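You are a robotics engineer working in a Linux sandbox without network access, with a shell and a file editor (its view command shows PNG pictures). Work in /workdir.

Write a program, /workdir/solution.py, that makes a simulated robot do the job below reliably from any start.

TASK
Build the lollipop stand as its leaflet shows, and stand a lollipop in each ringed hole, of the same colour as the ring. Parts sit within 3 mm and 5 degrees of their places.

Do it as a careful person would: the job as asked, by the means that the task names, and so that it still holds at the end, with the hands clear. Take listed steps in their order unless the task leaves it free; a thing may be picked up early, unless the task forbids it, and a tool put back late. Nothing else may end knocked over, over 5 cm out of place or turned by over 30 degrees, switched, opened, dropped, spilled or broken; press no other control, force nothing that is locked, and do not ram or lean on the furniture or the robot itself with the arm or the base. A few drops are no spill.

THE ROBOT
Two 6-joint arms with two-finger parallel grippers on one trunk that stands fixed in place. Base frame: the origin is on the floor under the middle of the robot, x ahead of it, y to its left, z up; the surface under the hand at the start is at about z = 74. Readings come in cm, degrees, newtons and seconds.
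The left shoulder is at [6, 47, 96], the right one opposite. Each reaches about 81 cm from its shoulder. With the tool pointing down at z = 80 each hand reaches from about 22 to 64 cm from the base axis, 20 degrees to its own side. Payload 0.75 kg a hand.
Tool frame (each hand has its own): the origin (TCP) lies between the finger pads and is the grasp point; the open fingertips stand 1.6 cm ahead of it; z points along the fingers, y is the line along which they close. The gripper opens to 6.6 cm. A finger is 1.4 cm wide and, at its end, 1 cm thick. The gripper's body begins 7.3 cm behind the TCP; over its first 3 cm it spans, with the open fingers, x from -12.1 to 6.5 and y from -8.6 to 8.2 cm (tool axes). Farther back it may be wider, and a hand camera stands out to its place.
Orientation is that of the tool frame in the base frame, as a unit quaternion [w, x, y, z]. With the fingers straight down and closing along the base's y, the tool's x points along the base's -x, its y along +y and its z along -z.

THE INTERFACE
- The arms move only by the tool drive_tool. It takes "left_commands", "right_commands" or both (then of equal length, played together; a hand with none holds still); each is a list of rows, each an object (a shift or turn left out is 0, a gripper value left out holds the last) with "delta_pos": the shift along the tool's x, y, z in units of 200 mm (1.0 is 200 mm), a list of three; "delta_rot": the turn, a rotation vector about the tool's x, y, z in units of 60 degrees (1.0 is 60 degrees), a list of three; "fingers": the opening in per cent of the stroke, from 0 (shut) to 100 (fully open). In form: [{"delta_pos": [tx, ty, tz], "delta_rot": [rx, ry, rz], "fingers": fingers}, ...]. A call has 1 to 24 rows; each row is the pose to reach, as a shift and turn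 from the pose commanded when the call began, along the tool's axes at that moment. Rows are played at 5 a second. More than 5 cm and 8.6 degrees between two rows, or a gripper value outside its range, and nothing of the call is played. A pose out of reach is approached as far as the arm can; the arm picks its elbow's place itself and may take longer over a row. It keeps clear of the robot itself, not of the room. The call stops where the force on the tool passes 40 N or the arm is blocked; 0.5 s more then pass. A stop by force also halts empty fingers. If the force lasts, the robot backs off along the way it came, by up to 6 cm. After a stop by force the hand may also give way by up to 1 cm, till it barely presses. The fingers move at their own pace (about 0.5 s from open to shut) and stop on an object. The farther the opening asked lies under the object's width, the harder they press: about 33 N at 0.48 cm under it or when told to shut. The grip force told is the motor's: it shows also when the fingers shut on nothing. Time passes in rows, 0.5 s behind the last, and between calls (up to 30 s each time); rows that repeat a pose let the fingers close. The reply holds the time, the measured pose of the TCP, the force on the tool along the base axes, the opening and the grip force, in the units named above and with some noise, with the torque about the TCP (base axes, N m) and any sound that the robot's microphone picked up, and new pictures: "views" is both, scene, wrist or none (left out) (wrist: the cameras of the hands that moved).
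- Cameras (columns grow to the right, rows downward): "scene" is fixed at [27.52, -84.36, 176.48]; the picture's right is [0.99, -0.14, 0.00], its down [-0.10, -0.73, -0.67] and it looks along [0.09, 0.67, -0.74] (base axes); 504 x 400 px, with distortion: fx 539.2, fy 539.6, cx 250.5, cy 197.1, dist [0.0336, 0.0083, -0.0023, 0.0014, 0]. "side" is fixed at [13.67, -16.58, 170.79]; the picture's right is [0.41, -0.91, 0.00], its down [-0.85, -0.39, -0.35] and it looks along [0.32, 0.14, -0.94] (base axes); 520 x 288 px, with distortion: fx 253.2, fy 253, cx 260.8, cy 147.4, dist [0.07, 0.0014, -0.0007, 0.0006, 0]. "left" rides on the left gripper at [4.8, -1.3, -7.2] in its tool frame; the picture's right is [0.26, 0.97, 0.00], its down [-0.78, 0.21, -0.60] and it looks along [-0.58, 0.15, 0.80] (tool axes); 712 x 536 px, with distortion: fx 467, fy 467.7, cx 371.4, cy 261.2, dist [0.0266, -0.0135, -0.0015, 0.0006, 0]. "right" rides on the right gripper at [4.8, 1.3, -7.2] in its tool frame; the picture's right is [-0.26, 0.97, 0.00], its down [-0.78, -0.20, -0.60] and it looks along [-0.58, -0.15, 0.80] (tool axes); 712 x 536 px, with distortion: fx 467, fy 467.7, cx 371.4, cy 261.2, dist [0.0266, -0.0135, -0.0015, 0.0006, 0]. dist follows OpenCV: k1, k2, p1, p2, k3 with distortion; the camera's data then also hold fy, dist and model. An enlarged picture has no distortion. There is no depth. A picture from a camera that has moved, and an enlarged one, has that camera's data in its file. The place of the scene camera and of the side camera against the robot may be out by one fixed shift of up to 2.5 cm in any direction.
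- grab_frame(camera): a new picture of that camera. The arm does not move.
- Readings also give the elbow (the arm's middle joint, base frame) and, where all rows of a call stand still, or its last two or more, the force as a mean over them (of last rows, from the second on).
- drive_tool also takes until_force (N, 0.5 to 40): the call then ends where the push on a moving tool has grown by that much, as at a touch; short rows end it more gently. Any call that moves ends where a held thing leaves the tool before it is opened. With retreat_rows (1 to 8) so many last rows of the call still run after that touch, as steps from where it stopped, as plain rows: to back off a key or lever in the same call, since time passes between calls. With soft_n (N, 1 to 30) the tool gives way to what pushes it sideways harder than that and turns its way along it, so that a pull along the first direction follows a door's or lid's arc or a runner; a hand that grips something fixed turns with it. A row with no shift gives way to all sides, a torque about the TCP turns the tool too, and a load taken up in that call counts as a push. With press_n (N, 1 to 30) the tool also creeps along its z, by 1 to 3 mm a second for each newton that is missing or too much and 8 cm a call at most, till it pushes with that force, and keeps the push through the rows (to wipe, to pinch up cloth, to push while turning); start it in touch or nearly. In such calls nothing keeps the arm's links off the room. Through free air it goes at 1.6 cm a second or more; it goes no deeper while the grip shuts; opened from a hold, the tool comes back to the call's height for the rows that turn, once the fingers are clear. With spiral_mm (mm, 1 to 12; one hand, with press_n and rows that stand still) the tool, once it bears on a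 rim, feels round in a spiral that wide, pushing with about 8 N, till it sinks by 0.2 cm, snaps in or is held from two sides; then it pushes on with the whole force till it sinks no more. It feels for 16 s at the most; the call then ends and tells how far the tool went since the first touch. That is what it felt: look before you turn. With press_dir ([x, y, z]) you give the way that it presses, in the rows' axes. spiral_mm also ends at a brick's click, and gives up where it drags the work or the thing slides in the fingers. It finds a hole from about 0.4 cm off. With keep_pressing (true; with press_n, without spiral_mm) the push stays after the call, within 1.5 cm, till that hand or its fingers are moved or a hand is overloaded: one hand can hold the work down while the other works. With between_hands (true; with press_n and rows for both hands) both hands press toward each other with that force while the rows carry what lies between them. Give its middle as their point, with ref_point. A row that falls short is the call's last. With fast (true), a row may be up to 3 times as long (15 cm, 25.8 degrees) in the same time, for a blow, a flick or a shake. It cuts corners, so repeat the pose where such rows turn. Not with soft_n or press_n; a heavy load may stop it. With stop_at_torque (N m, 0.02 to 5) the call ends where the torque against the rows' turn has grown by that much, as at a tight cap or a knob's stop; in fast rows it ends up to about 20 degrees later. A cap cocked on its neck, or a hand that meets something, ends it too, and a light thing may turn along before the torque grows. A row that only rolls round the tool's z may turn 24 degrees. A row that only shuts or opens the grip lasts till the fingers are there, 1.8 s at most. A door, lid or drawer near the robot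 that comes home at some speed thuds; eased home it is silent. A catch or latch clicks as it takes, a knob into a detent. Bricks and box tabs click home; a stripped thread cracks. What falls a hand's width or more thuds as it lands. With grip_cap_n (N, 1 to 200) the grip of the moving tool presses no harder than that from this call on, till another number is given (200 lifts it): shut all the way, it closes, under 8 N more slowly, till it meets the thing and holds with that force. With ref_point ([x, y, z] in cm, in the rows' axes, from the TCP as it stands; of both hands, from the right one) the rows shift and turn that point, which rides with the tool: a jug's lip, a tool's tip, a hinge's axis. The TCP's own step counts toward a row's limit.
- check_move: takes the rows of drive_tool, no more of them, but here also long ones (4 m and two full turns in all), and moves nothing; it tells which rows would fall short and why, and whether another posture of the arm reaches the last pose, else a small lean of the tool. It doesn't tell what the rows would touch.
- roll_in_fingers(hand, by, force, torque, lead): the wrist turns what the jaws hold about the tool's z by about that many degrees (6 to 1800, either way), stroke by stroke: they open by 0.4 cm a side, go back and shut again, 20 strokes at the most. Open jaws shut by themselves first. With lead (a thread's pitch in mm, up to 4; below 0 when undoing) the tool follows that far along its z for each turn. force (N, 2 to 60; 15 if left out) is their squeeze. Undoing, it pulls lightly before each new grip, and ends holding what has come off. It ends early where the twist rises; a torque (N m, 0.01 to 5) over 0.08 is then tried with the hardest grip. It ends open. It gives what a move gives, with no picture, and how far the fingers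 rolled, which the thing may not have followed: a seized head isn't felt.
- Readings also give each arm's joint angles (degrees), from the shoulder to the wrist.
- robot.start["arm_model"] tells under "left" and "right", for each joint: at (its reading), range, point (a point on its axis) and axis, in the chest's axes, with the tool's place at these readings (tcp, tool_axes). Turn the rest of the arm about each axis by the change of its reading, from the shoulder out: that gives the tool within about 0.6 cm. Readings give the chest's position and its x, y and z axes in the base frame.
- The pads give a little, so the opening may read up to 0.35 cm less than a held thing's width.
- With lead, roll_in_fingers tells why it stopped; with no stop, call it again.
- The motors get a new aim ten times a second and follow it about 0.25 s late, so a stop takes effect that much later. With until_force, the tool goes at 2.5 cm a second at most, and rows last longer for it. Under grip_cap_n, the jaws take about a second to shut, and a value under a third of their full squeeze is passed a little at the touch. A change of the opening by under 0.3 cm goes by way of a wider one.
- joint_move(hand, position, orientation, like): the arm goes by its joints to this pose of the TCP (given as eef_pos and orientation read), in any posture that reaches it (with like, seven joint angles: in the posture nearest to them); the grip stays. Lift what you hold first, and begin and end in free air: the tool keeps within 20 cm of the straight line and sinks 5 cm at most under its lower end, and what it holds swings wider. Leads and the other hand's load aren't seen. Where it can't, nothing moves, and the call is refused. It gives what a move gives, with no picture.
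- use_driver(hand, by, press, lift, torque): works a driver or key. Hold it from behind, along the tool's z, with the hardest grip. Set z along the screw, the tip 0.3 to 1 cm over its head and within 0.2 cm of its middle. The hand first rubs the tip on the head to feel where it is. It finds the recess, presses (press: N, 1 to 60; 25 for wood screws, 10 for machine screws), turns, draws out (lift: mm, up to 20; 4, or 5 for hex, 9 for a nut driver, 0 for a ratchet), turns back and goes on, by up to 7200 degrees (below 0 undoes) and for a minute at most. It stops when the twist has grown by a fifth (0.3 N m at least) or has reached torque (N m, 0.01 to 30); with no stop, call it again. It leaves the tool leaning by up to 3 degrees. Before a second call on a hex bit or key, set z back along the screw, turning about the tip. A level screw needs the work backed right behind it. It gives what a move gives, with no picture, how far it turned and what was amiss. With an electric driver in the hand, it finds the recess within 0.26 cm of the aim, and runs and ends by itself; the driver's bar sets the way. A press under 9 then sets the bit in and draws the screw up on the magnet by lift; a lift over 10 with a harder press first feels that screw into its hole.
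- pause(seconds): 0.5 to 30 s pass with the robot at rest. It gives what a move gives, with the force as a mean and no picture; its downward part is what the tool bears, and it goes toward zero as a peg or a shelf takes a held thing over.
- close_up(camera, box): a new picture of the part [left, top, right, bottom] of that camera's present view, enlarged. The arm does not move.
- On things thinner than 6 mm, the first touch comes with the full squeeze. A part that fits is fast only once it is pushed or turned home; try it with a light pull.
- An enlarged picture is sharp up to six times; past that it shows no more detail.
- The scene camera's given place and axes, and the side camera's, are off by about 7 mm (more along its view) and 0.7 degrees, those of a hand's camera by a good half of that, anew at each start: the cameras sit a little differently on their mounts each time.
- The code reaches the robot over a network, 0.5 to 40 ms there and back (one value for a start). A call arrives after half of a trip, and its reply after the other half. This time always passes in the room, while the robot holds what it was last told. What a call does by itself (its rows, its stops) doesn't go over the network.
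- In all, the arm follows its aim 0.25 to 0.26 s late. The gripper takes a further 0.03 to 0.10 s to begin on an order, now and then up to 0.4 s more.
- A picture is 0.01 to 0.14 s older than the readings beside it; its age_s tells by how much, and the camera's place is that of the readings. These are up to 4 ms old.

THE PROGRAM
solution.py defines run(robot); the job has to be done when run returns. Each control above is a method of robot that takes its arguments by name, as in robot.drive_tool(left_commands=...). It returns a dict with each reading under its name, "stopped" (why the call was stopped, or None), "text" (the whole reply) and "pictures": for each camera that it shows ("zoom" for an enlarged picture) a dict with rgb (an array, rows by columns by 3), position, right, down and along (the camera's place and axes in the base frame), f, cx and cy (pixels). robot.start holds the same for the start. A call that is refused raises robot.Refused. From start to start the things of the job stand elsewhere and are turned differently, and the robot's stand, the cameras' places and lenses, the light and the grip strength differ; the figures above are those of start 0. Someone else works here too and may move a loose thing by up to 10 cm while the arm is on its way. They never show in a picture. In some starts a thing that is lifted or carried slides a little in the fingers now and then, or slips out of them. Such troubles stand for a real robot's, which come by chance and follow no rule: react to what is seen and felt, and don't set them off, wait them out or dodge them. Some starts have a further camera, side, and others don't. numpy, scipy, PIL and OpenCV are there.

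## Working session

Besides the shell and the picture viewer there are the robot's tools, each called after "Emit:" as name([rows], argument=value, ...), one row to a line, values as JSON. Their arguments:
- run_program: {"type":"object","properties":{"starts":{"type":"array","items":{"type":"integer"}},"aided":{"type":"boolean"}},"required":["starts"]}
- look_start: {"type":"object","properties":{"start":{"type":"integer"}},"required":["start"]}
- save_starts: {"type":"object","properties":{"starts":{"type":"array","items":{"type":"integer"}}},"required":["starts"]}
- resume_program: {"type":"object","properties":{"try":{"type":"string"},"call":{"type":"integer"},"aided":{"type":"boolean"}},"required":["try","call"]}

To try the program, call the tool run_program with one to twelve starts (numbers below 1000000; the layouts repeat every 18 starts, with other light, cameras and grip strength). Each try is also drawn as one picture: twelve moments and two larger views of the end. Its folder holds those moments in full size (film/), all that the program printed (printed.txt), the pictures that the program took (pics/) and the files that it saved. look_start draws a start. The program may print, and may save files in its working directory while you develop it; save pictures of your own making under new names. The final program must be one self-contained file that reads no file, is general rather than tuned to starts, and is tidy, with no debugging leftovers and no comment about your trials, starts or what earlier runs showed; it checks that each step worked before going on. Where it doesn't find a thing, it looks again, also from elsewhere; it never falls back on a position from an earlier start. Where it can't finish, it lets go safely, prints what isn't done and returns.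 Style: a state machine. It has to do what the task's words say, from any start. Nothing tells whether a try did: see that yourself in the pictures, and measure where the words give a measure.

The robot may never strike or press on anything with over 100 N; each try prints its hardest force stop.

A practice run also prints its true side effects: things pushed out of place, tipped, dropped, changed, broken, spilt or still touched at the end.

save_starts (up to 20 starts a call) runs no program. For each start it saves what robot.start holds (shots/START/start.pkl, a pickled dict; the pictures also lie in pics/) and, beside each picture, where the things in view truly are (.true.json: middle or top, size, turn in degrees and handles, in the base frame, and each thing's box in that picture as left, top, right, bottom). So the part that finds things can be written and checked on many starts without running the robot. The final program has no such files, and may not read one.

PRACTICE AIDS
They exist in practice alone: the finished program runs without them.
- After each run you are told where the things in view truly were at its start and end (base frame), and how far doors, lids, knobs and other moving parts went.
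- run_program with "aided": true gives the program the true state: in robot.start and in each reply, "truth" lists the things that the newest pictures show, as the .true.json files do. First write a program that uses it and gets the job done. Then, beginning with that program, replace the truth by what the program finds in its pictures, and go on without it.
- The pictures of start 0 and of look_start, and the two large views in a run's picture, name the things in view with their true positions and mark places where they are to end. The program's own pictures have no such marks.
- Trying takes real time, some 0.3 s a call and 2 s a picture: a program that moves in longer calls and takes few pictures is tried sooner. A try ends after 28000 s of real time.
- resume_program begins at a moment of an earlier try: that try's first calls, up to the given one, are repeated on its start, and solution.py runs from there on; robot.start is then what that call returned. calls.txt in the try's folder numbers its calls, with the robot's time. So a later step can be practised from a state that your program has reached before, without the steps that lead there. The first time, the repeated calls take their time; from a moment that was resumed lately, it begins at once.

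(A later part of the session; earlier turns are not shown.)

Emit:
run_program(starts=[180,181,182,183,184,185,186,187,188,189])

```text
start 180: the program ran to its end; ended at 767 s after 309 calls; force stops 0; side effects: none; picture: runs/053_start180/film.png
truly, at the start (base frame, cm): stand post middle [49.1, -21.3, 79.5], turned -83.0 degrees; stand post middle [49.9, -28.3, 79.5], turned -83.0 degrees; stand shelf middle [37.3, -27.2, 74.9], turned -76.0 degrees; lollipop sign middle [58.7, -23.7, 80.7], turned -83.0 degrees; purple lollipop middle [50.0, 28.0, 74.9], turned -96.0 degrees; blue lollipop middle [36.4, 24.6, 74.9], turned -91.0 degrees; pink lollipop middle [66.7, 29.2, 74.9], turned -139.0 degrees; red lollipop middle [37.8, 27.6, 74.9], turned 121.0 degrees; yellow lollipop middle [66.1, 21.8, 74.9], turned -108.0 degrees; green lollipop middle [54.9, 34.6, 74.9], turned -76.0 degrees; orange lollipop middle [31.9, 11.4, 74.9], turned 176.0 degrees; green toffee middle [37.3, -69.0, 75.2], turned 99.0 degrees; purple toffee middle [36.5, -62.7, 75.2], turned 168.0 degrees; purple toffee middle [45.3, -67.7, 75.2], turned -83.0 degrees; green toffee middle [38.5, -58.1, 75.2], turned -106.0 degrees; green toffee middle [45.6, -62.4, 75.2], turned -87.0 degrees
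truly, at the end (base frame, cm): stand post middle [50.3, -12.1, 80.1], turned -2.0 degrees; stand post middle [50.3, 5.1, 80.1], turned -8.0 degrees; stand shelf middle [50.3, -3.5, 84.5], turned -90.0 degrees; lollipop sign middle [51.9, -3.4, 90.1], turned -90.0 degrees; purple lollipop middle [49.2, 1.7, 88.4], turned 101.0 degrees; blue lollipop middle [49.6, -3.2, 88.4], turned 80.0 degrees; pink lollipop middle [49.8, -8.5, 88.4], turned 53.0 degrees; red lollipop middle [43.0, 4.1, 79.2], turned 81.0 degrees; yellow lollipop middle [43.3, -1.2, 79.2], turned 71.0 degrees; green lollipop middle [43.1, -6.0, 79.2], turned -11.0 degrees; orange lollipop middle [42.9, -11.1, 79.2], turned 75.0 degrees; green toffee middle [37.1, -53.1, 75.2], turned 77.0 degrees; purple toffee middle [37.0, -48.0, 75.2], turned 172.0 degrees; folded orange t-shirt middle [47.0, 44.7, 77.1], turned -88.0 degrees; green toffee middle [38.5, -58.1, 75.2], turned -106.0 degrees; green toffee middle [44.5, -48.7, 75.2], turned -96.0 degrees
[309 767s] The stand is built and filled.
filled 11
[309 767s] real 1058 s, cpu 56 s

start 181: the program ran to its end; ended at 795 s after 331 calls; force stops 0; side effects: none; picture: runs/053_start181/film.png
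truly, at the start (base frame, cm): stand post middle [36.7, -20.5, 79.5], turned -76.0 degrees; stand post middle [38.4, -27.3, 79.5], turned -76.0 degrees; stand shelf middle [35.2, -0.7, 74.9], turned -89.0 degrees; lollipop sign middle [46.5, -21.7, 80.7], turned -76.0 degrees; purple lollipop middle [57.9, -11.2, 74.9], turned -27.0 degrees; blue lollipop middle [38.0, 32.1, 74.9], turned -123.0 degrees; pink lollipop middle [49.8, 33.8, 74.9], turned -108.0 degrees; red lollipop middle [64.0, 30.9, 74.9], turned -22.0 degrees; yellow lollipop middle [55.3, 13.6, 74.9], turned 75.0 degrees; green lollipop middle [32.4, 14.5, 74.9], turned -135.0 degrees; orange lollipop middle [32.8, 22.9, 76.0], turned -88.0 degrees; brown lollipop middle [43.4, 19.7, 78.8], turned -129.0 degrees; parts holder middle [41.9, -22.8, 75.0], turned -76.0 degrees; lollipop holder middle [46.8, 23.0, 75.0], turned -90.0 degrees; stand base middle [46.8, 1.5, 75.3], turned -90.0 degrees; green toffee middle [38.5, -37.5, 75.2], turned -89.0 degrees
truly, at the end (base frame, cm): stand post middle [50.3, -7.1, 80.1], turned -156.0 degrees; stand post middle [50.3, 10.1, 80.1], turned -104.0 degrees; stand shelf middle [50.2, 1.5, 84.5], turned -90.0 degrees; lollipop sign middle [51.9, 1.4, 90.1], turned -90.0 degrees; purple lollipop middle [49.7, 6.7, 88.4], turned 101.0 degrees; blue lollipop middle [49.4, 1.2, 88.4], turned 92.0 degrees; pink lollipop middle [49.5, -3.1, 88.4], turned 80.0 degrees; red lollipop middle [42.9, 9.1, 79.2], turned -14.0 degrees; yellow lollipop middle [43.3, 4.0, 79.2], turned 76.0 degrees; green lollipop middle [43.3, -0.8, 79.2], turned 55.0 degrees; orange lollipop middle [43.1, -5.7, 79.2], turned -108.0 degrees; green toffee middle [37.1, -48.1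, 75.2], turned 77.0 degrees; folded orange t-shirt middle [47.0, 49.5, 77.1], turned -89.0 degrees; green toffee middle [38.5, -53.1, 75.2], turned -106.0 degrees; purple toffee middle [37.0, -43.0, 75.2], turned 172.0 degrees; purple toffee middle [36.5, -57.7, 75.2], turned 168.0 degrees
[331 795s] The stand is built and filled.
filled 11
[331 795s] real 1035 s, cpu 59 s

start 182: the program ran to its end; ended at 798 s after 327 calls; force stops 0; side effects: none; picture: runs/053_start182/film.png
truly, at the start (base frame, cm): stand post middle [48.7, -29.6, 79.5], turned -94.0 degrees; stand post middle [48.1, -36.5, 79.5], turned -94.0 degrees; stand shelf middle [34.3, -15.3, 74.9], turned 89.0 degrees; lollipop sign middle [57.6, -33.8, 80.7], turned -94.0 degrees; purple lollipop middle [28.7, 18.9, 74.7], turned 70.0 degrees; blue lollipop middle [46.6, 23.1, 74.9], turned -115.0 degrees; pink lollipop middle [60.7, 13.5, 74.9], turned 175.0 degrees; red lollipop middle [65.6, 23.5, 74.9], turned 12.0 degrees; yellow lollipop middle [33.5, 24.5, 74.9], turned 87.0 degrees; green lollipop middle [59.5, -2.8, 74.9], turned -148.0 degrees; orange lollipop middle [30.8, 5.9, 74.9], turned 178.0 degrees; brown lollipop middle [43.4, 9.7, 78.8], turned -129.0 degrees; lollipop holder middle [46.8, 13.0, 75.0], turned -90.0 degrees; stand base middle [46.8, -8.5, 75.3], turned -90.0 degrees; folded orange t-shirt middle [47.0, 39.5, 77.1], turned -89.0 degrees; folded orange t-shirt middle [47.3, 39.9, 75.0], turned -91.0 degrees
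truly, at the end (base frame, cm): stand post middle [50.3, -17.1, 80.1], turned -35.0 degrees; stand post middle [50.3, 0.1, 80.1], turned -14.0 degrees; stand shelf middle [50.3, -8.5, 84.5], turned -90.0 degrees; lollipop sign middle [52.0, -8.4, 90.1], turned -90.0 degrees; purple lollipop middle [49.1, -3.4, 88.4], turned 80.0 degrees; blue lollipop middle [49.8, -8.5, 88.4], turned 69.0 degrees; pink lollipop middle [49.9, -13.5, 88.4], turned 89.0 degrees; red lollipop middle [42.9, -1.0, 79.2], turned 90.0 degrees; yellow lollipop middle [43.2, -6.1, 79.2], turned 58.0 degrees; green lollipop middle [43.3, -11.0, 79.2], turned 63.0 degrees; orange lollipop middle [43.1, -16.0, 79.2], turned 50.0 degrees; purple toffee middle [37.0, -53.0, 75.2], turned 172.0 degrees; green toffee middle [38.5, -47.5, 75.2], turned -89.0 degrees; green toffee middle [37.1, -58.1, 75.2], turned 77.0 degrees; folded orange t-shirt middle [47.0, 39.5, 77.1], turned -89.0 degrees; green toffee middle [44.5, -53.7, 75.2], turned -96.0 degrees
[327 798s] The stand is built and filled.
filled 11
[327 798s] real 1014 s, cpu 62 s

start 183: the program ran to its end; ended at 1004 s after 403 calls; force stops 0; side effects: none; picture: runs/053_start183/film.png
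truly, at the start (base frame, cm): stand post middle [44.5, -22.8, 79.5], turned -105.0 degrees; stand post middle [42.7, -29.5, 79.5], turned -105.0 degrees; stand shelf middle [29.3, -3.5, 74.9], turned -90.0 degrees; lollipop sign middle [52.5, -28.5, 80.7], turned -105.0 degrees; purple lollipop middle [51.9, 8.7, 74.9], turned -78.0 degrees; blue lollipop middle [28.5, 11.7, 74.9], turned 60.0 degrees; pink lollipop middle [47.4, 25.9, 74.9], turned 111.0 degrees; red lollipop middle [38.4, 21.3, 78.8], turned -176.0 degrees; yellow lollipop middle [37.9, 26.6, 74.9], turned -96.0 degrees; green lollipop middle [54.3, 0.6, 74.9], turned -53.0 degrees; orange lollipop middle [30.3, -22.4, 74.9], turned 117.0 degrees; brown lollipop middle [38.4, 14.7, 78.8], turned -129.0 degrees; stand base middle [41.8, -3.5, 75.3], turned -90.0 degrees; lollipop holder middle [41.8, 18.0, 75.0], turned -90.0 degrees; parts holder middle [47.9, -27.3, 75.0], turned -105.0 degrees; green toffee middle [33.5, -42.5, 75.2], turned -89.0 degrees
truly, at the end (base frame, cm): stand post middle [45.3, -12.1, 80.1], turned 45.0 degrees; stand post middle [45.3, 5.1, 80.1], turned -124.0 degrees; stand shelf middle [45.3, -3.5, 84.5], turned -90.0 degrees; lollipop sign middle [46.9, -3.4, 90.1], turned -90.0 degrees; purple lollipop middle [44.1, 1.5, 88.4], turned -160.0 degrees; blue lollipop middle [44.5, -3.2, 88.4], turned 63.0 degrees; pink lollipop middle [44.4, -8.9, 88.4], turned 76.0 degrees; red lollipop middle [38.0, 4.1, 79.2], turned -167.0 degrees; yellow lollipop middle [38.0, -0.9, 79.2], turned 50.0 degrees; green lollipop middle [38.0, -5.9, 79.2], turned 52.0 degrees; orange lollipop middle [38.4, -11.0, 79.2], turned 51.0 degrees; folded orange t-shirt middle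 [42.0, 44.5, 77.1], turned -89.0 degrees; green toffee middle [39.5, -48.7, 75.2], turned -96.0 degrees; purple toffee middle [32.0, -48.0, 75.2], turned 172.0 degrees; purple toffee middle [39.9, -53.9, 75.2], turned 134.0 degrees; green toffee middle [32.1, -53.1, 75.2], turned 77.0 degrees
[403 1004s] The stand is built and filled.
filled 11
[403 1004s] real 1193 s, cpu 80 s

start 184: the program ran to its end; ended at 859 s after 353 calls; force stops 0; side effects: none; picture: runs/053_start184/film.png
truly, at the start (base frame, cm): stand post middle [36.5, -21.8, 79.5], turned -114.0 degrees; stand post middle [33.6, -28.2, 79.5], turned -114.0 degrees; stand shelf middle [28.8, -5.0, 74.9], turned -99.0 degrees; lollipop sign middle [43.5, -28.8, 80.7], turned -114.0 degrees; purple lollipop middle [56.8, 26.5, 74.9], turned 39.0 degrees; blue lollipop middle [34.9, 27.2, 74.9], turned -75.0 degrees; pink lollipop middle [44.2, 10.7, 76.0], turned 150.0 degrees; red lollipop middle [48.9, 27.3, 74.9], turned -122.0 degrees; yellow lollipop middle [32.0, 21.4, 78.8], turned -99.0 degrees; green lollipop middle [53.4, -12.6, 74.9], turned 30.0 degrees; orange lollipop middle [54.5, 8.9, 74.9], turned -40.0 degrees; brown lollipop middle [38.4, 14.7, 78.8], turned -129.0 degrees; stand base middle [41.8, -3.5, 75.3], turned -90.0 degrees; parts holder middle [39.2, -26.8, 75.0], turned -114.0 degrees; lollipop holder middle [41.8, 18.0, 75.0], turned -90.0 degrees; green toffee middle [33.5, -42.5, 75.2], turned -89.0 degrees
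truly, at the end (base frame, cm): stand post middle [45.3, 5.1, 80.1], turned -37.0 degrees; stand post middle [45.3, -12.1, 80.1], turned 76.0 degrees; stand shelf middle [45.3, -3.5, 84.5], turned -90.0 degrees; lollipop sign middle [47.0, -3.4, 90.1], turned -90.0 degrees; purple lollipop middle [44.8, 1.3, 88.4], turned 93.0 degrees; blue lollipop middle [44.1, -3.5, 88.4], turned 129.0 degrees; pink lollipop middle [44.8, -8.5, 88.4], turned 117.0 degrees; red lollipop middle [38.3, 3.8, 79.2], turned 46.0 degrees; yellow lollipop middle [38.1, -1.1, 79.2], turned -70.0 degrees; green lollipop middle [38.3, -6.0, 79.2], turned 77.0 degrees; orange lollipop middle [38.2, -11.1, 79.2], turned 66.0 degrees; green toffee middle [39.5, -48.7, 75.2], turned -96.0 degrees; folded orange t-shirt middle [42.0, 44.5, 77.1], turned -89.0 degrees; purple toffee middle [39.9, -53.9, 75.2], turned 134.0 degrees; purple toffee middle [32.0, -48.0, 75.2], turned 172.0 degrees; green toffee middle [32.1, -53.1, 75.2], turned 77.0 degrees
[353 859s] The stand is built and filled.
filled 11
[353 859s] real 1106 s, cpu 60 s

start 185: the program ran to its end; ended at 832 s after 343 calls; force stops 0; side effects: none; picture: runs/053_start185/film.png
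truly, at the start (base frame, cm): stand post middle [38.3, -19.1, 79.5], turned -95.0 degrees; stand post middle [37.6, -26.1, 79.5], turned -95.0 degrees; stand shelf middle [35.0, 1.1, 74.9], turned -99.0 degrees; lollipop sign middle [47.1, -23.5, 80.7], turned -95.0 degrees; purple lollipop middle [50.8, 16.2, 74.9], turned 81.0 degrees; blue lollipop middle [30.7, 31.0, 74.9], turned -133.0 degrees; pink lollipop middle [53.9, 30.9, 74.9], turned -106.0 degrees; red lollipop middle [63.8, 30.6, 74.9], turned 79.0 degrees; yellow lollipop middle [59.7, 8.2, 74.9], turned -172.0 degrees; green lollipop middle [57.4, -0.8, 74.9], turned -146.0 degrees; orange lollipop middle [42.8, 32.1, 74.9], turned -126.0 degrees; brown lollipop middle [43.4, 19.7, 78.8], turned -129.0 degrees; stand base middle [46.8, 1.5, 75.3], turned -90.0 degrees; lollipop holder middle [46.8, 23.0, 75.0], turned -90.0 degrees; parts holder middle [42.4, -23.1, 75.0], turned -95.0 degrees; folded orange t-shirt middle [47.0, 49.5, 77.1], turned -89.0 degrees
truly, at the end (base frame, cm): stand post middle [50.3, 10.1, 80.1], turned 26.0 degrees; stand post middle [50.3, -7.1, 80.1], turned 25.0 degrees; stand shelf middle [50.3, 1.5, 84.5], turned -90.0 degrees; lollipop sign middle [51.8, 1.6, 90.1], turned -90.0 degrees; purple lollipop middle [49.1, 6.7, 88.4], turned 178.0 degrees; blue lollipop middle [49.3, 1.5, 88.4], turned 90.0 degrees; pink lollipop middle [49.6, -3.2, 88.4], turned 78.0 degrees; red lollipop middle [43.3, 9.1, 79.2], turned 68.0 degrees; yellow lollipop middle [43.2, 3.9, 79.2], turned 57.0 degrees; green lollipop middle [43.3, -0.9, 79.2], turned 86.0 degrees; orange lollipop middle [43.0, -5.9, 79.2], turned 63.0 degrees; green toffee middle [38.5, -53.1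, 75.2], turned -106.0 degrees; folded orange t-shirt middle [47.0, 49.5, 77.1], turned -89.0 degrees; green toffee middle [37.1, -48.1, 75.2], turned 77.0 degrees; purple toffee middle [36.5, -57.7, 75.2], turned 168.0 degrees; purple toffee middle [44.9, -48.9, 75.2], turned 134.0 degrees
[76 193s] Setback: the purple lollipop is not where it was.
[343 832s] The stand is built and filled.
filled 11
[343 832s] real 1139 s, cpu 67 s

start 186: the program ran to its end; ended at 866 s after 353 calls; force stops 0; side effects: none; picture: runs/053_start186/film.png
truly, at the start (base frame, cm): stand post middle [37.5, -21.8, 79.5], turned -68.0 degrees; stand post middle [40.1, -28.3, 79.5], turned -68.0 degrees; stand shelf middle [36.1, 2.7, 74.9], turned -94.0 degrees; lollipop sign middle [47.4, -21.6, 80.7], turned -68.0 degrees; purple lollipop middle [55.0, 32.7, 74.9], turned 165.0 degrees; blue lollipop middle [36.2, 34.6, 74.9], turned -96.0 degrees; pink lollipop middle [60.1, 14.7, 75.3], turned -57.0 degrees; red lollipop middle [57.9, 0.8, 74.9], turned 97.0 degrees; yellow lollipop middle [46.3, 33.2, 74.9], turned 58.0 degrees; green lollipop middle [65.7, 31.7, 74.9], turned -125.0 degrees; orange lollipop middle [30.6, 28.1, 74.9], turned -32.0 degrees; stand base middle [46.8, 1.5, 75.3], turned -90.0 degrees; brown lollipop middle [43.4, 19.7, 78.8], turned -129.0 degrees; parts holder middle [43.0, -23.4, 75.0], turned -68.0 degrees; lollipop holder middle [46.8, 23.0, 75.0], turned -90.0 degrees; green toffee middle [38.5, -37.5, 75.2], turned -89.0 degrees
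truly, at the end (base frame, cm): stand post middle [50.3, -7.1, 80.1], turned -112.0 degrees; stand post middle [50.3, 10.1, 80.1], turned -76.0 degrees; stand shelf middle [50.3, 1.6, 84.5], turned -90.0 degrees; lollipop sign middle [51.9, 1.6, 90.1], turned -90.0 degrees; purple lollipop middle [49.8, 6.5, 88.4], turned 110.0 degrees; blue lollipop middle [49.7, 1.3, 88.4], turned 88.0 degrees; pink lollipop middle [49.4, -3.1, 88.4], turned 77.0 degrees; red lollipop middle [43.1, 9.0, 79.2], turned 47.0 degrees; yellow lollipop middle [43.2, 4.2, 79.2], turned 87.0 degrees; green lollipop middle [43.2, -0.9, 79.2], turned 79.0 degrees; orange lollipop middle [43.3, -6.2, 79.2], turned 58.0 degrees; folded orange t-shirt middle [47.0, 49.5, 77.1], turned -89.0 degrees; green toffee middle [37.1, -48.1, 75.2], turned 77.0 degrees; green toffee middle [38.5, -53.1, 75.2], turned -106.0 degrees; purple toffee middle [36.5, -57.7, 75.2], turned 168.0 degrees; purple toffee middle [37.0, -43.0, 75.2], turned 172.0 degrees
[353 866s] The stand is built and filled.
filled 11
[353 866s] real 1164 s, cpu 66 s

start 187: the program ran to its end; ended at 732 s after 304 calls; force stops 0; side effects: none; picture: runs/053_start187/film.png
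truly, at the start (base frame, cm): stand post middle [48.4, -19.7, 79.5], turned -95.0 degrees; stand post middle [47.8, -26.7, 79.5], turned -95.0 degrees; stand shelf middle [33.9, -14.3, 74.9], turned 107.0 degrees; lollipop sign middle [57.3, -24.0, 80.7], turned -95.0 degrees; purple lollipop middle [67.4, 34.2, 74.9], turned 94.0 degrees; blue lollipop middle [32.8, 33.9, 74.9], turned -38.0 degrees; pink lollipop middle [33.8, 9.8, 74.9], turned -63.0 degrees; red lollipop middle [32.6, 22.4, 74.9], turned -152.0 degrees; yellow lollipop middle [43.3, 34.2, 74.9], turned 94.0 degrees; green lollipop middle [59.5, -8.5, 74.9], turned -142.0 degrees; orange lollipop middle [60.8, 32.5, 74.9], turned -70.0 degrees; green toffee middle [37.3, -64.0, 75.2], turned 99.0 degrees; purple toffee middle [36.5, -57.7, 75.2], turned 168.0 degrees; purple toffee middle [45.3, -62.7, 75.2], turned -83.0 degrees; folded orange t-shirt middle [47.0, 49.5, 77.1], turned -89.0 degrees; green toffee middle [45.6, -57.4, 75.2], turned -87.0 degrees
truly, at the end (base frame, cm): stand post middle [50.3, -7.1, 80.1], turned -65.0 degrees; stand post middle [50.3, 10.1, 80.1], turned -65.0 degrees; stand shelf middle [50.3, 1.5, 84.5], turned -90.0 degrees; lollipop sign middle [51.7, 1.4, 90.1], turned -90.0 degrees; purple lollipop middle [49.2, 6.6, 88.4], turned -160.0 degrees; blue lollipop middle [49.6, 1.5, 88.4], turned 89.0 degrees; pink lollipop middle [49.9, -3.6, 88.4], turned 79.0 degrees; red lollipop middle [43.2, 8.9, 79.2], turned 69.0 degrees; yellow lollipop middle [43.0, 4.2, 79.2], turned 79.0 degrees; green lollipop middle [43.3, -1.0, 79.2], turned 90.0 degrees; orange lollipop middle [43.1, -6.1, 79.2], turned 118.0 degrees; folded orange t-shirt middle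 [47.0, 49.5, 77.1], turned -89.0 degrees; green toffee middle [37.1, -48.1, 75.2], turned 77.0 degrees; green toffee middle [38.5, -53.1, 75.2], turned -106.0 degrees; purple toffee middle [36.5, -57.7, 75.2], turned 168.0 degrees; purple toffee middle [37.0, -43.0, 75.2], turned 172.0 degrees
[304 732s] The stand is built and filled.
filled 11
[304 732s] real 987 s, cpu 54 s

start 188: the program ran to its end; ended at 706 s after 291 calls; force stops 0; side effects: none; picture: runs/053_start188/film.png
truly, at the start (base frame, cm): stand post middle [36.4, -28.6, 79.5], turned -89.0 degrees; stand post middle [36.6, -35.6, 79.5], turned -89.0 degrees; stand shelf middle [33.6, -5.4, 74.9], turned -93.0 degrees; lollipop sign middle [45.7, -31.9, 80.7], turned -89.0 degrees; purple lollipop middle [55.1, -27.9, 74.9], turned -127.0 degrees; blue lollipop middle [62.8, 19.3, 74.9], turned 166.0 degrees; pink lollipop middle [58.3, 1.0, 74.9], turned -14.0 degrees; red lollipop middle [33.0, 16.2, 74.9], turned -28.0 degrees; yellow lollipop middle [32.7, 24.1, 74.9], turned 141.0 degrees; green lollipop middle [39.2, 23.8, 74.9], turned 121.0 degrees; orange lollipop middle [56.0, 26.2, 74.9], turned -5.0 degrees; brown lollipop middle [43.4, 9.7, 78.8], turned -129.0 degrees; stand base middle [46.8, -8.5, 75.3], turned -90.0 degrees; parts holder middle [41.0, -32.0, 75.0], turned -89.0 degrees; lollipop holder middle [46.8, 13.0, 75.0], turned -90.0 degrees; green toffee middle [38.5, -47.5, 75.2], turned -89.0 degrees
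truly, at the end (base frame, cm): stand post middle [50.3, 0.1, 80.1], turned -106.0 degrees; stand post middle [50.3, -17.1, 80.1], turned 42.0 degrees; stand shelf middle [50.3, -8.5, 84.5], turned -90.0 degrees; lollipop sign middle [51.8, -8.4, 90.1], turned -90.0 degrees; purple lollipop middle [49.7, -3.3, 88.4], turned 92.0 degrees; blue lollipop middle [49.4, -8.8, 88.4], turned 89.0 degrees; pink lollipop middle [49.5, -13.1, 88.4], turned 89.0 degrees; red lollipop middle [43.3, -1.0, 79.2], turned 74.0 degrees; yellow lollipop middle [43.2, -6.1, 79.2], turned 63.0 degrees; green lollipop middle [43.2, -11.1, 79.2], turned 58.0 degrees; orange lollipop middle [43.2, -16.0, 79.2], turned 47.0 degrees; green toffee middle [38.5, -47.5, 75.2], turned -89.0 degrees; green toffee middle [44.5, -53.7, 75.2], turned -96.0 degrees; folded orange t-shirt middle [47.0, 39.5, 77.1], turned -89.0 degrees; purple toffee middle [46.4, -49.0, 75.2], turned -11.0 degrees; purple toffee middle [44.9, -58.9, 75.2], turned 134.0 degrees
[291 706s] The stand is built and filled.
filled 11
[291 706s] real 988 s, cpu 51 s

start 189: the program ran to its end; ended at 834 s after 350 calls; force stops 0; side effects: none; picture: runs/053_start189/film.png
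truly, at the start (base frame, cm): stand post middle [30.0, -20.0, 79.5], turned -99.0 degrees; stand post middle [28.9, -26.9, 79.5], turned -99.0 degrees; stand shelf middle [30.4, -3.3, 74.9], turned -93.0 degrees; lollipop sign middle [38.6, -24.9, 80.7], turned -99.0 degrees; purple lollipop middle [55.2, 16.6, 74.9], turned 169.0 degrees; blue lollipop middle [30.9, 15.8, 74.9], turned 88.0 degrees; pink lollipop middle [53.6, 6.5, 74.9], turned -20.0 degrees; red lollipop middle [53.2, -3.2, 74.9], turned -130.0 degrees; yellow lollipop middle [59.4, 33.1, 74.9], turned 67.0 degrees; green lollipop middle [51.2, 10.2, 74.9], turned 154.0 degrees; orange lollipop middle [39.5, 36.4, 74.9], turned -91.0 degrees; brown lollipop middle [38.4, 19.7, 78.8], turned -129.0 degrees; lollipop holder middle [41.8, 23.0, 75.0], turned -90.0 degrees; stand base middle [41.8, 1.5, 75.3], turned -90.0 degrees; parts holder middle [33.9, -24.1, 75.0], turned -99.0 degrees; folded orange t-shirt middle [42.0, 49.5, 77.1], turned -89.0 degrees
truly, at the end (base frame, cm): stand post middle [45.3, 10.1, 80.1], turned 13.0 degrees; stand post middle [45.3, -7.1, 80.1], turned 160.0 degrees; stand shelf middle [45.3, 1.5, 84.5], turned -90.0 degrees; lollipop sign middle [46.8, 1.6, 90.1], turned -90.0 degrees; purple lollipop middle [44.8, 6.4, 88.4], turned 92.0 degrees; blue lollipop middle [44.1, 1.5, 88.4], turned 64.0 degrees; pink lollipop middle [44.3, -3.8, 88.4], turned 88.0 degrees; red lollipop middle [38.3, 9.1, 79.2], turned 59.0 degrees; yellow lollipop middle [38.1, 3.8, 79.2], turned 47.0 degrees; green lollipop middle [38.0, -0.9, 79.2], turned 71.0 degrees; orange lollipop middle [38.2, -6.2, 79.2], turned -95.0 degrees; folded orange t-shirt middle [42.0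, 49.5, 77.1], turned -89.0 degrees; green toffee middle [33.5, -53.1, 75.2], turned -106.0 degrees; purple toffee middle [39.9, -48.9, 75.2], turned 134.0 degrees; folded orange t-shirt middle [42.3, 49.9, 75.0], turned -91.0 degrees; green toffee middle [32.1, -48.1, 75.2], turned 77.0 degrees
[350 834s] The stand is built and filled.
filled 11
[350 834s] real 1073 s, cpu 52 s
```

```bash
cd /workdir; cat src/a_geometry.py src/b_chain.py src/c_solids.py
```

```text
"""Builds the lollipop stand and stands a lollipop in each ringed hole.

Lengths are in cm, angles in degrees, and a pose is a 4 x 4 matrix.
"""
import contextlib
import copy
import itertools
import math
from dataclasses import dataclass, field

import cv2
import numpy as np
from scipy.optimize import least_squares
from scipy.spatial.distance import cdist
from scipy.spatial.transform import Rotation


# ---------------------------------------------------------------- geometry

UP = np.array([0.0, 0.0, 1.0])


def norm(v):
    return np.linalg.norm(v, axis=-1)


def unit(v):
    v = np.asarray(v, float)
    return v / np.maximum(norm(v), 1e-12)[..., None]


def rot(vector):
    """Rotation matrix of a rotation vector."""
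    return cv2.Rodrigues(np.radians(np.asarray(vector, float)))[0]


def rotvec(R):
    return np.degrees(Rotation.from_matrix(R).as_rotvec())


def about_axis(axis, angles):
    """Rotations about a coordinate axis, for one angle or an array of them."""
    angles = np.radians(angles)
    i, j = (axis + 1) % 3, (axis + 2) % 3
    R = np.zeros(np.shape(angles) + (3, 3))
    R[..., axis, axis] = 1
    R[..., i, i] = R[..., j, j] = np.cos(angles)
    R[..., j, i] = np.sin(angles)
    R[..., i, j] = -R[..., j, i]
    return R


def rx(angles):
    return about_axis(0, angles)


def ry(angles):
    return about_axis(1, angles)


def rz(angles):
    return about_axis(2, angles)


def pose(R=np.eye(3), p=(0, 0, 0)):
    T = np.zeros(np.broadcast_shapes(np.shape(R)[:-2], np.shape(p)[:-1]) + (4, 4))
    T[..., :3, :3], T[..., :3, 3], T[..., 3, 3] = R, p, 1
    return T


def shift(x=0.0, y=0.0, z=0.0):
    return pose(p=(x, y, z))


def inv(T):
    R = np.swapaxes(T[..., :3, :3], -1, -2)
    return pose(R, -(R @ T[..., :3, 3:])[..., 0])


def apply(T, points):
    """Points moved by a pose; with several poses, one set of points for each."""
    offset = T[:3, 3] if T.ndim == 2 else T[..., None, :3, 3]
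    return np.asarray(points, float) @ np.swapaxes(T[..., :3, :3], -1, -2) + offset


def from_twist(x):
    return pose(rot(x[:3]), x[3:6])


def to_twist(T):
    return np.concatenate([rotvec(T[..., :3, :3]), T[..., :3, 3]], -1)


def angle_between(a, b):
    return np.degrees(np.arccos(np.clip(np.sum(unit(a) * unit(b), -1), -1, 1)))


def wrap(angle):
    return (angle + 180) % 360 - 180


def heading(v):
    v = np.asarray(v)
    return np.degrees(np.arctan2(v[..., 1], v[..., 0]))


def turn_onto(a, b):
    """The smallest rotation that takes direction a to direction b."""
    axis = np.cross(a, b)
    if norm(axis) < 1e-9:
        axis = np.cross(a, np.eye(3)[np.argmin(np.abs(a))])
    return rot(unit(axis) * angle_between(a, b))


def levelled(T):
    """The same pose with its steepest axis set plumb."""
    axis = T[:3, np.argmax(np.abs(T[2, :3]))]
    return pose(turn_onto(axis * np.sign(axis[2]), UP) @ T[:3, :3], T[:3, 3])


def blend(A, B, t):
    R = A[:3, :3] @ rot(t * rotvec(A[:3, :3].T @ B[:3, :3]))
    return pose(R, A[:3, 3] + t * (B[:3, 3] - A[:3, 3]))


def grid(*ranges):
    """Every combination of the values, as one flat array for each range."""
    return [values.ravel() for values in np.meshgrid(*ranges, indexing='ij')]


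def tool_axes(azimuth, lean, roll=0.0):
    """Fingers leaning from straight down toward the azimuth; roll 0 has the camera underneath."""
    return rz(azimuth) @ ry(180 - np.asarray(lean)) @ rz(roll)


# ---------------------------------------------------------------- kinematics

DRIVEN = [0, 1, 3, 4, 5, 6]


class Chain:
    """An arm's kinematics. Its joints are waist, shoulder, elbow, forearm roll, wrist and tool roll.

    `errors` holds the joints' zero errors and the twist by which the arm's mounting is out.
    """

    def __init__(self, model, chest, errors=np.zeros(12)):
        point = np.array(model['point'])[DRIVEN] + chest
        self.low, self.high = np.array(model['range'])[DRIVEN].T
        self.offsets = errors[:6]
        self.mount = pose(p=point[1]) @ from_twist(errors[6:12])
        self.shoulder = self.mount[:3, 3]
        self.upper = norm(point[2] - point[1])
        self.fore = norm(point[4] - point[2])
        self.hand = norm(np.array(model['tcp']) + chest - point[4])
        self.bend = angle_between(point[2] - point[1], UP) - model['at'][1]

    def links(self, q):
        """Elbow, wrist and tool pose for one set of joint angles or an array of them."""
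        q = np.moveaxis(q + self.offsets, -1, 0)
        waist = self.mount[:3, :3] @ rz(q[0])
        elbow = self.shoulder + self.upper * (waist @ ry(q[1] + self.bend))[..., 2]
        R = waist @ ry(q[1] + q[2])
        wrist = elbow + self.fore * R[..., 2]
        R = R @ rz(q[3]) @ ry(q[4]) @ rz(q[5])
        return elbow, wrist, pose(R, wrist + self.hand * R[..., 2])

    def tool(self, q):
        return self.links(q)[2]

    def joints(self, T):
        """Joint angles for tool poses, elbow up and wrist bent forward; NaN where out of reach."""
        T = inv(self.mount) @ T
        w = T[..., :3, 3] - self.hand * T[..., :3, 2]
        c = (norm(w) ** 2 - self.upper ** 2 - self.fore ** 2) / (2 * self.upper * self.fore)
        bend = np.arccos(np.where(np.abs(c) < 1, c, np.nan))
        rise = np.arctan2(self.fore * np.sin(bend), self.upper + self.fore * c)
        waist, upper, bend = heading(w), angle_between(w, UP) - np.degrees(rise), np.degrees(bend)
        M = ry(-upper - bend) @ rz(-waist) @ T[..., :3, :3]
        return np.stack([waist, upper - self.bend, bend + self.bend, heading(M[..., 2]),
                         angle_between(M[..., 2], UP), heading(M[..., 2, :] * [-1, 1, 1])], -1) - self.offsets


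# ---------------------------------------------------------------- keeping clear

@dataclass
class Solid:
    """A box with rounded edges: all points within `radius` of the box of these half sizes."""
    frame: np.ndarray
    half: tuple
    radius: float = 0.0

    def distance(self, points):
        return norm(np.maximum(np.abs(apply(inv(self.frame), points)) - self.half, 0)) - self.radius


@dataclass
class Cloud:
    """A solid made of spheres."""
    centres: np.ndarray
    radii: np.ndarray

    def distance(self, points):
        return np.min(cdist(points, self.centres) - self.radii, 1)


class Relief:
    """The marked half-centimetre cells of a level grid, raised to a height."""

    def __init__(self, frame, mask, height):
        self.frame, self.height = frame, height
        self.gaps = np.clip(cv2.distanceTransform(np.uint8(~mask), cv2.DIST_L2, 5) / 2 - 0.25, 0, 50)

    def distance(self, points):
        x, y, z = np.moveaxis(apply(inv(self.frame), points), -1, 0)
        row, column = (np.clip(np.rint(2 * v), 0, n - 1).astype(int) for v, n in zip((y, x), self.gaps.shape))
        return np.hypot(self.gaps[row, column], np.maximum(z - self.height, 0))


def block(frame, xs, ys, zs, radius=0.0):
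    low, high = np.array([xs, ys, zs], float).T
    return Solid(frame @ pose(p=(low + high) / 2), (high - low) / 2, radius)


def clearance(centres, radii, solids):
    """The least gap between sets of spheres (..., n, 3) and the solids."""
    points = centres.reshape(-1, 3)
    gaps = np.full(len(points), 50.0)
    for first, solid in itertools.product(range(0, len(points), 8000), solids):
        batch = slice(first, first + 8000)
        gaps[batch] = np.minimum(gaps[batch], solid.distance(points[batch]))
    return np.min(gaps.reshape(centres.shape[:-1]) - radii, -1)


def is_in_sight(eyes, points, solids):
    """For each eye and point, whether the line of sight is free of the solids."""
    ways = unit(eyes[:, None] - points)[:, :, None]
    distances = np.geomspace(0.7, 18, 16)
    return clearance(points[:, None] + ways * distances[:, None], 0.08 * distances, solids) > 0


def hand_spheres(gap):
    """Spheres (x, y, z, radius) that fill a gripper in its tool frame."""
    finger = ((1.1, 0.25, 0.5), (0.3, 0.6, 0.55), (-0.7, 0.8, 0.7), (-1.9, 1.05, 0.9), (-3.3, 1.35, 1.15),
              (-5.0, 1.75, 1.35), (-6.6, 1.75, 1.35))
    pairs = list(itertools.product((-1, 1), repeat=2))
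    spheres = [(sx * x, sy * (gap / 2 + r), z, r) for z, x, r in finger for sx, sy in pairs]
    spheres += [(sx * 1.5, sy * y, -8.8, 2.7) for y in (1.2, 3.6, 5.4, 7.0) for sx, sy in pairs]
    spheres += [(x, y, z, 2.9) for x, z in ((-10.3, -10.6), (-8.0, -11.5), (-5.5, -12.0)) for y in (-1.3, 1.3)]
    spheres += [(x, y, z, 1.6) for x, z in ((5.8, -8.2), (4.2, -9.0)) for y in (-1.4, 1.4)]
    spheres += [(-1.2, 0, -13, 4.6), (0, 0, -17, 4), (0, 0, -21, 4)]
    return np.array(spheres)
```

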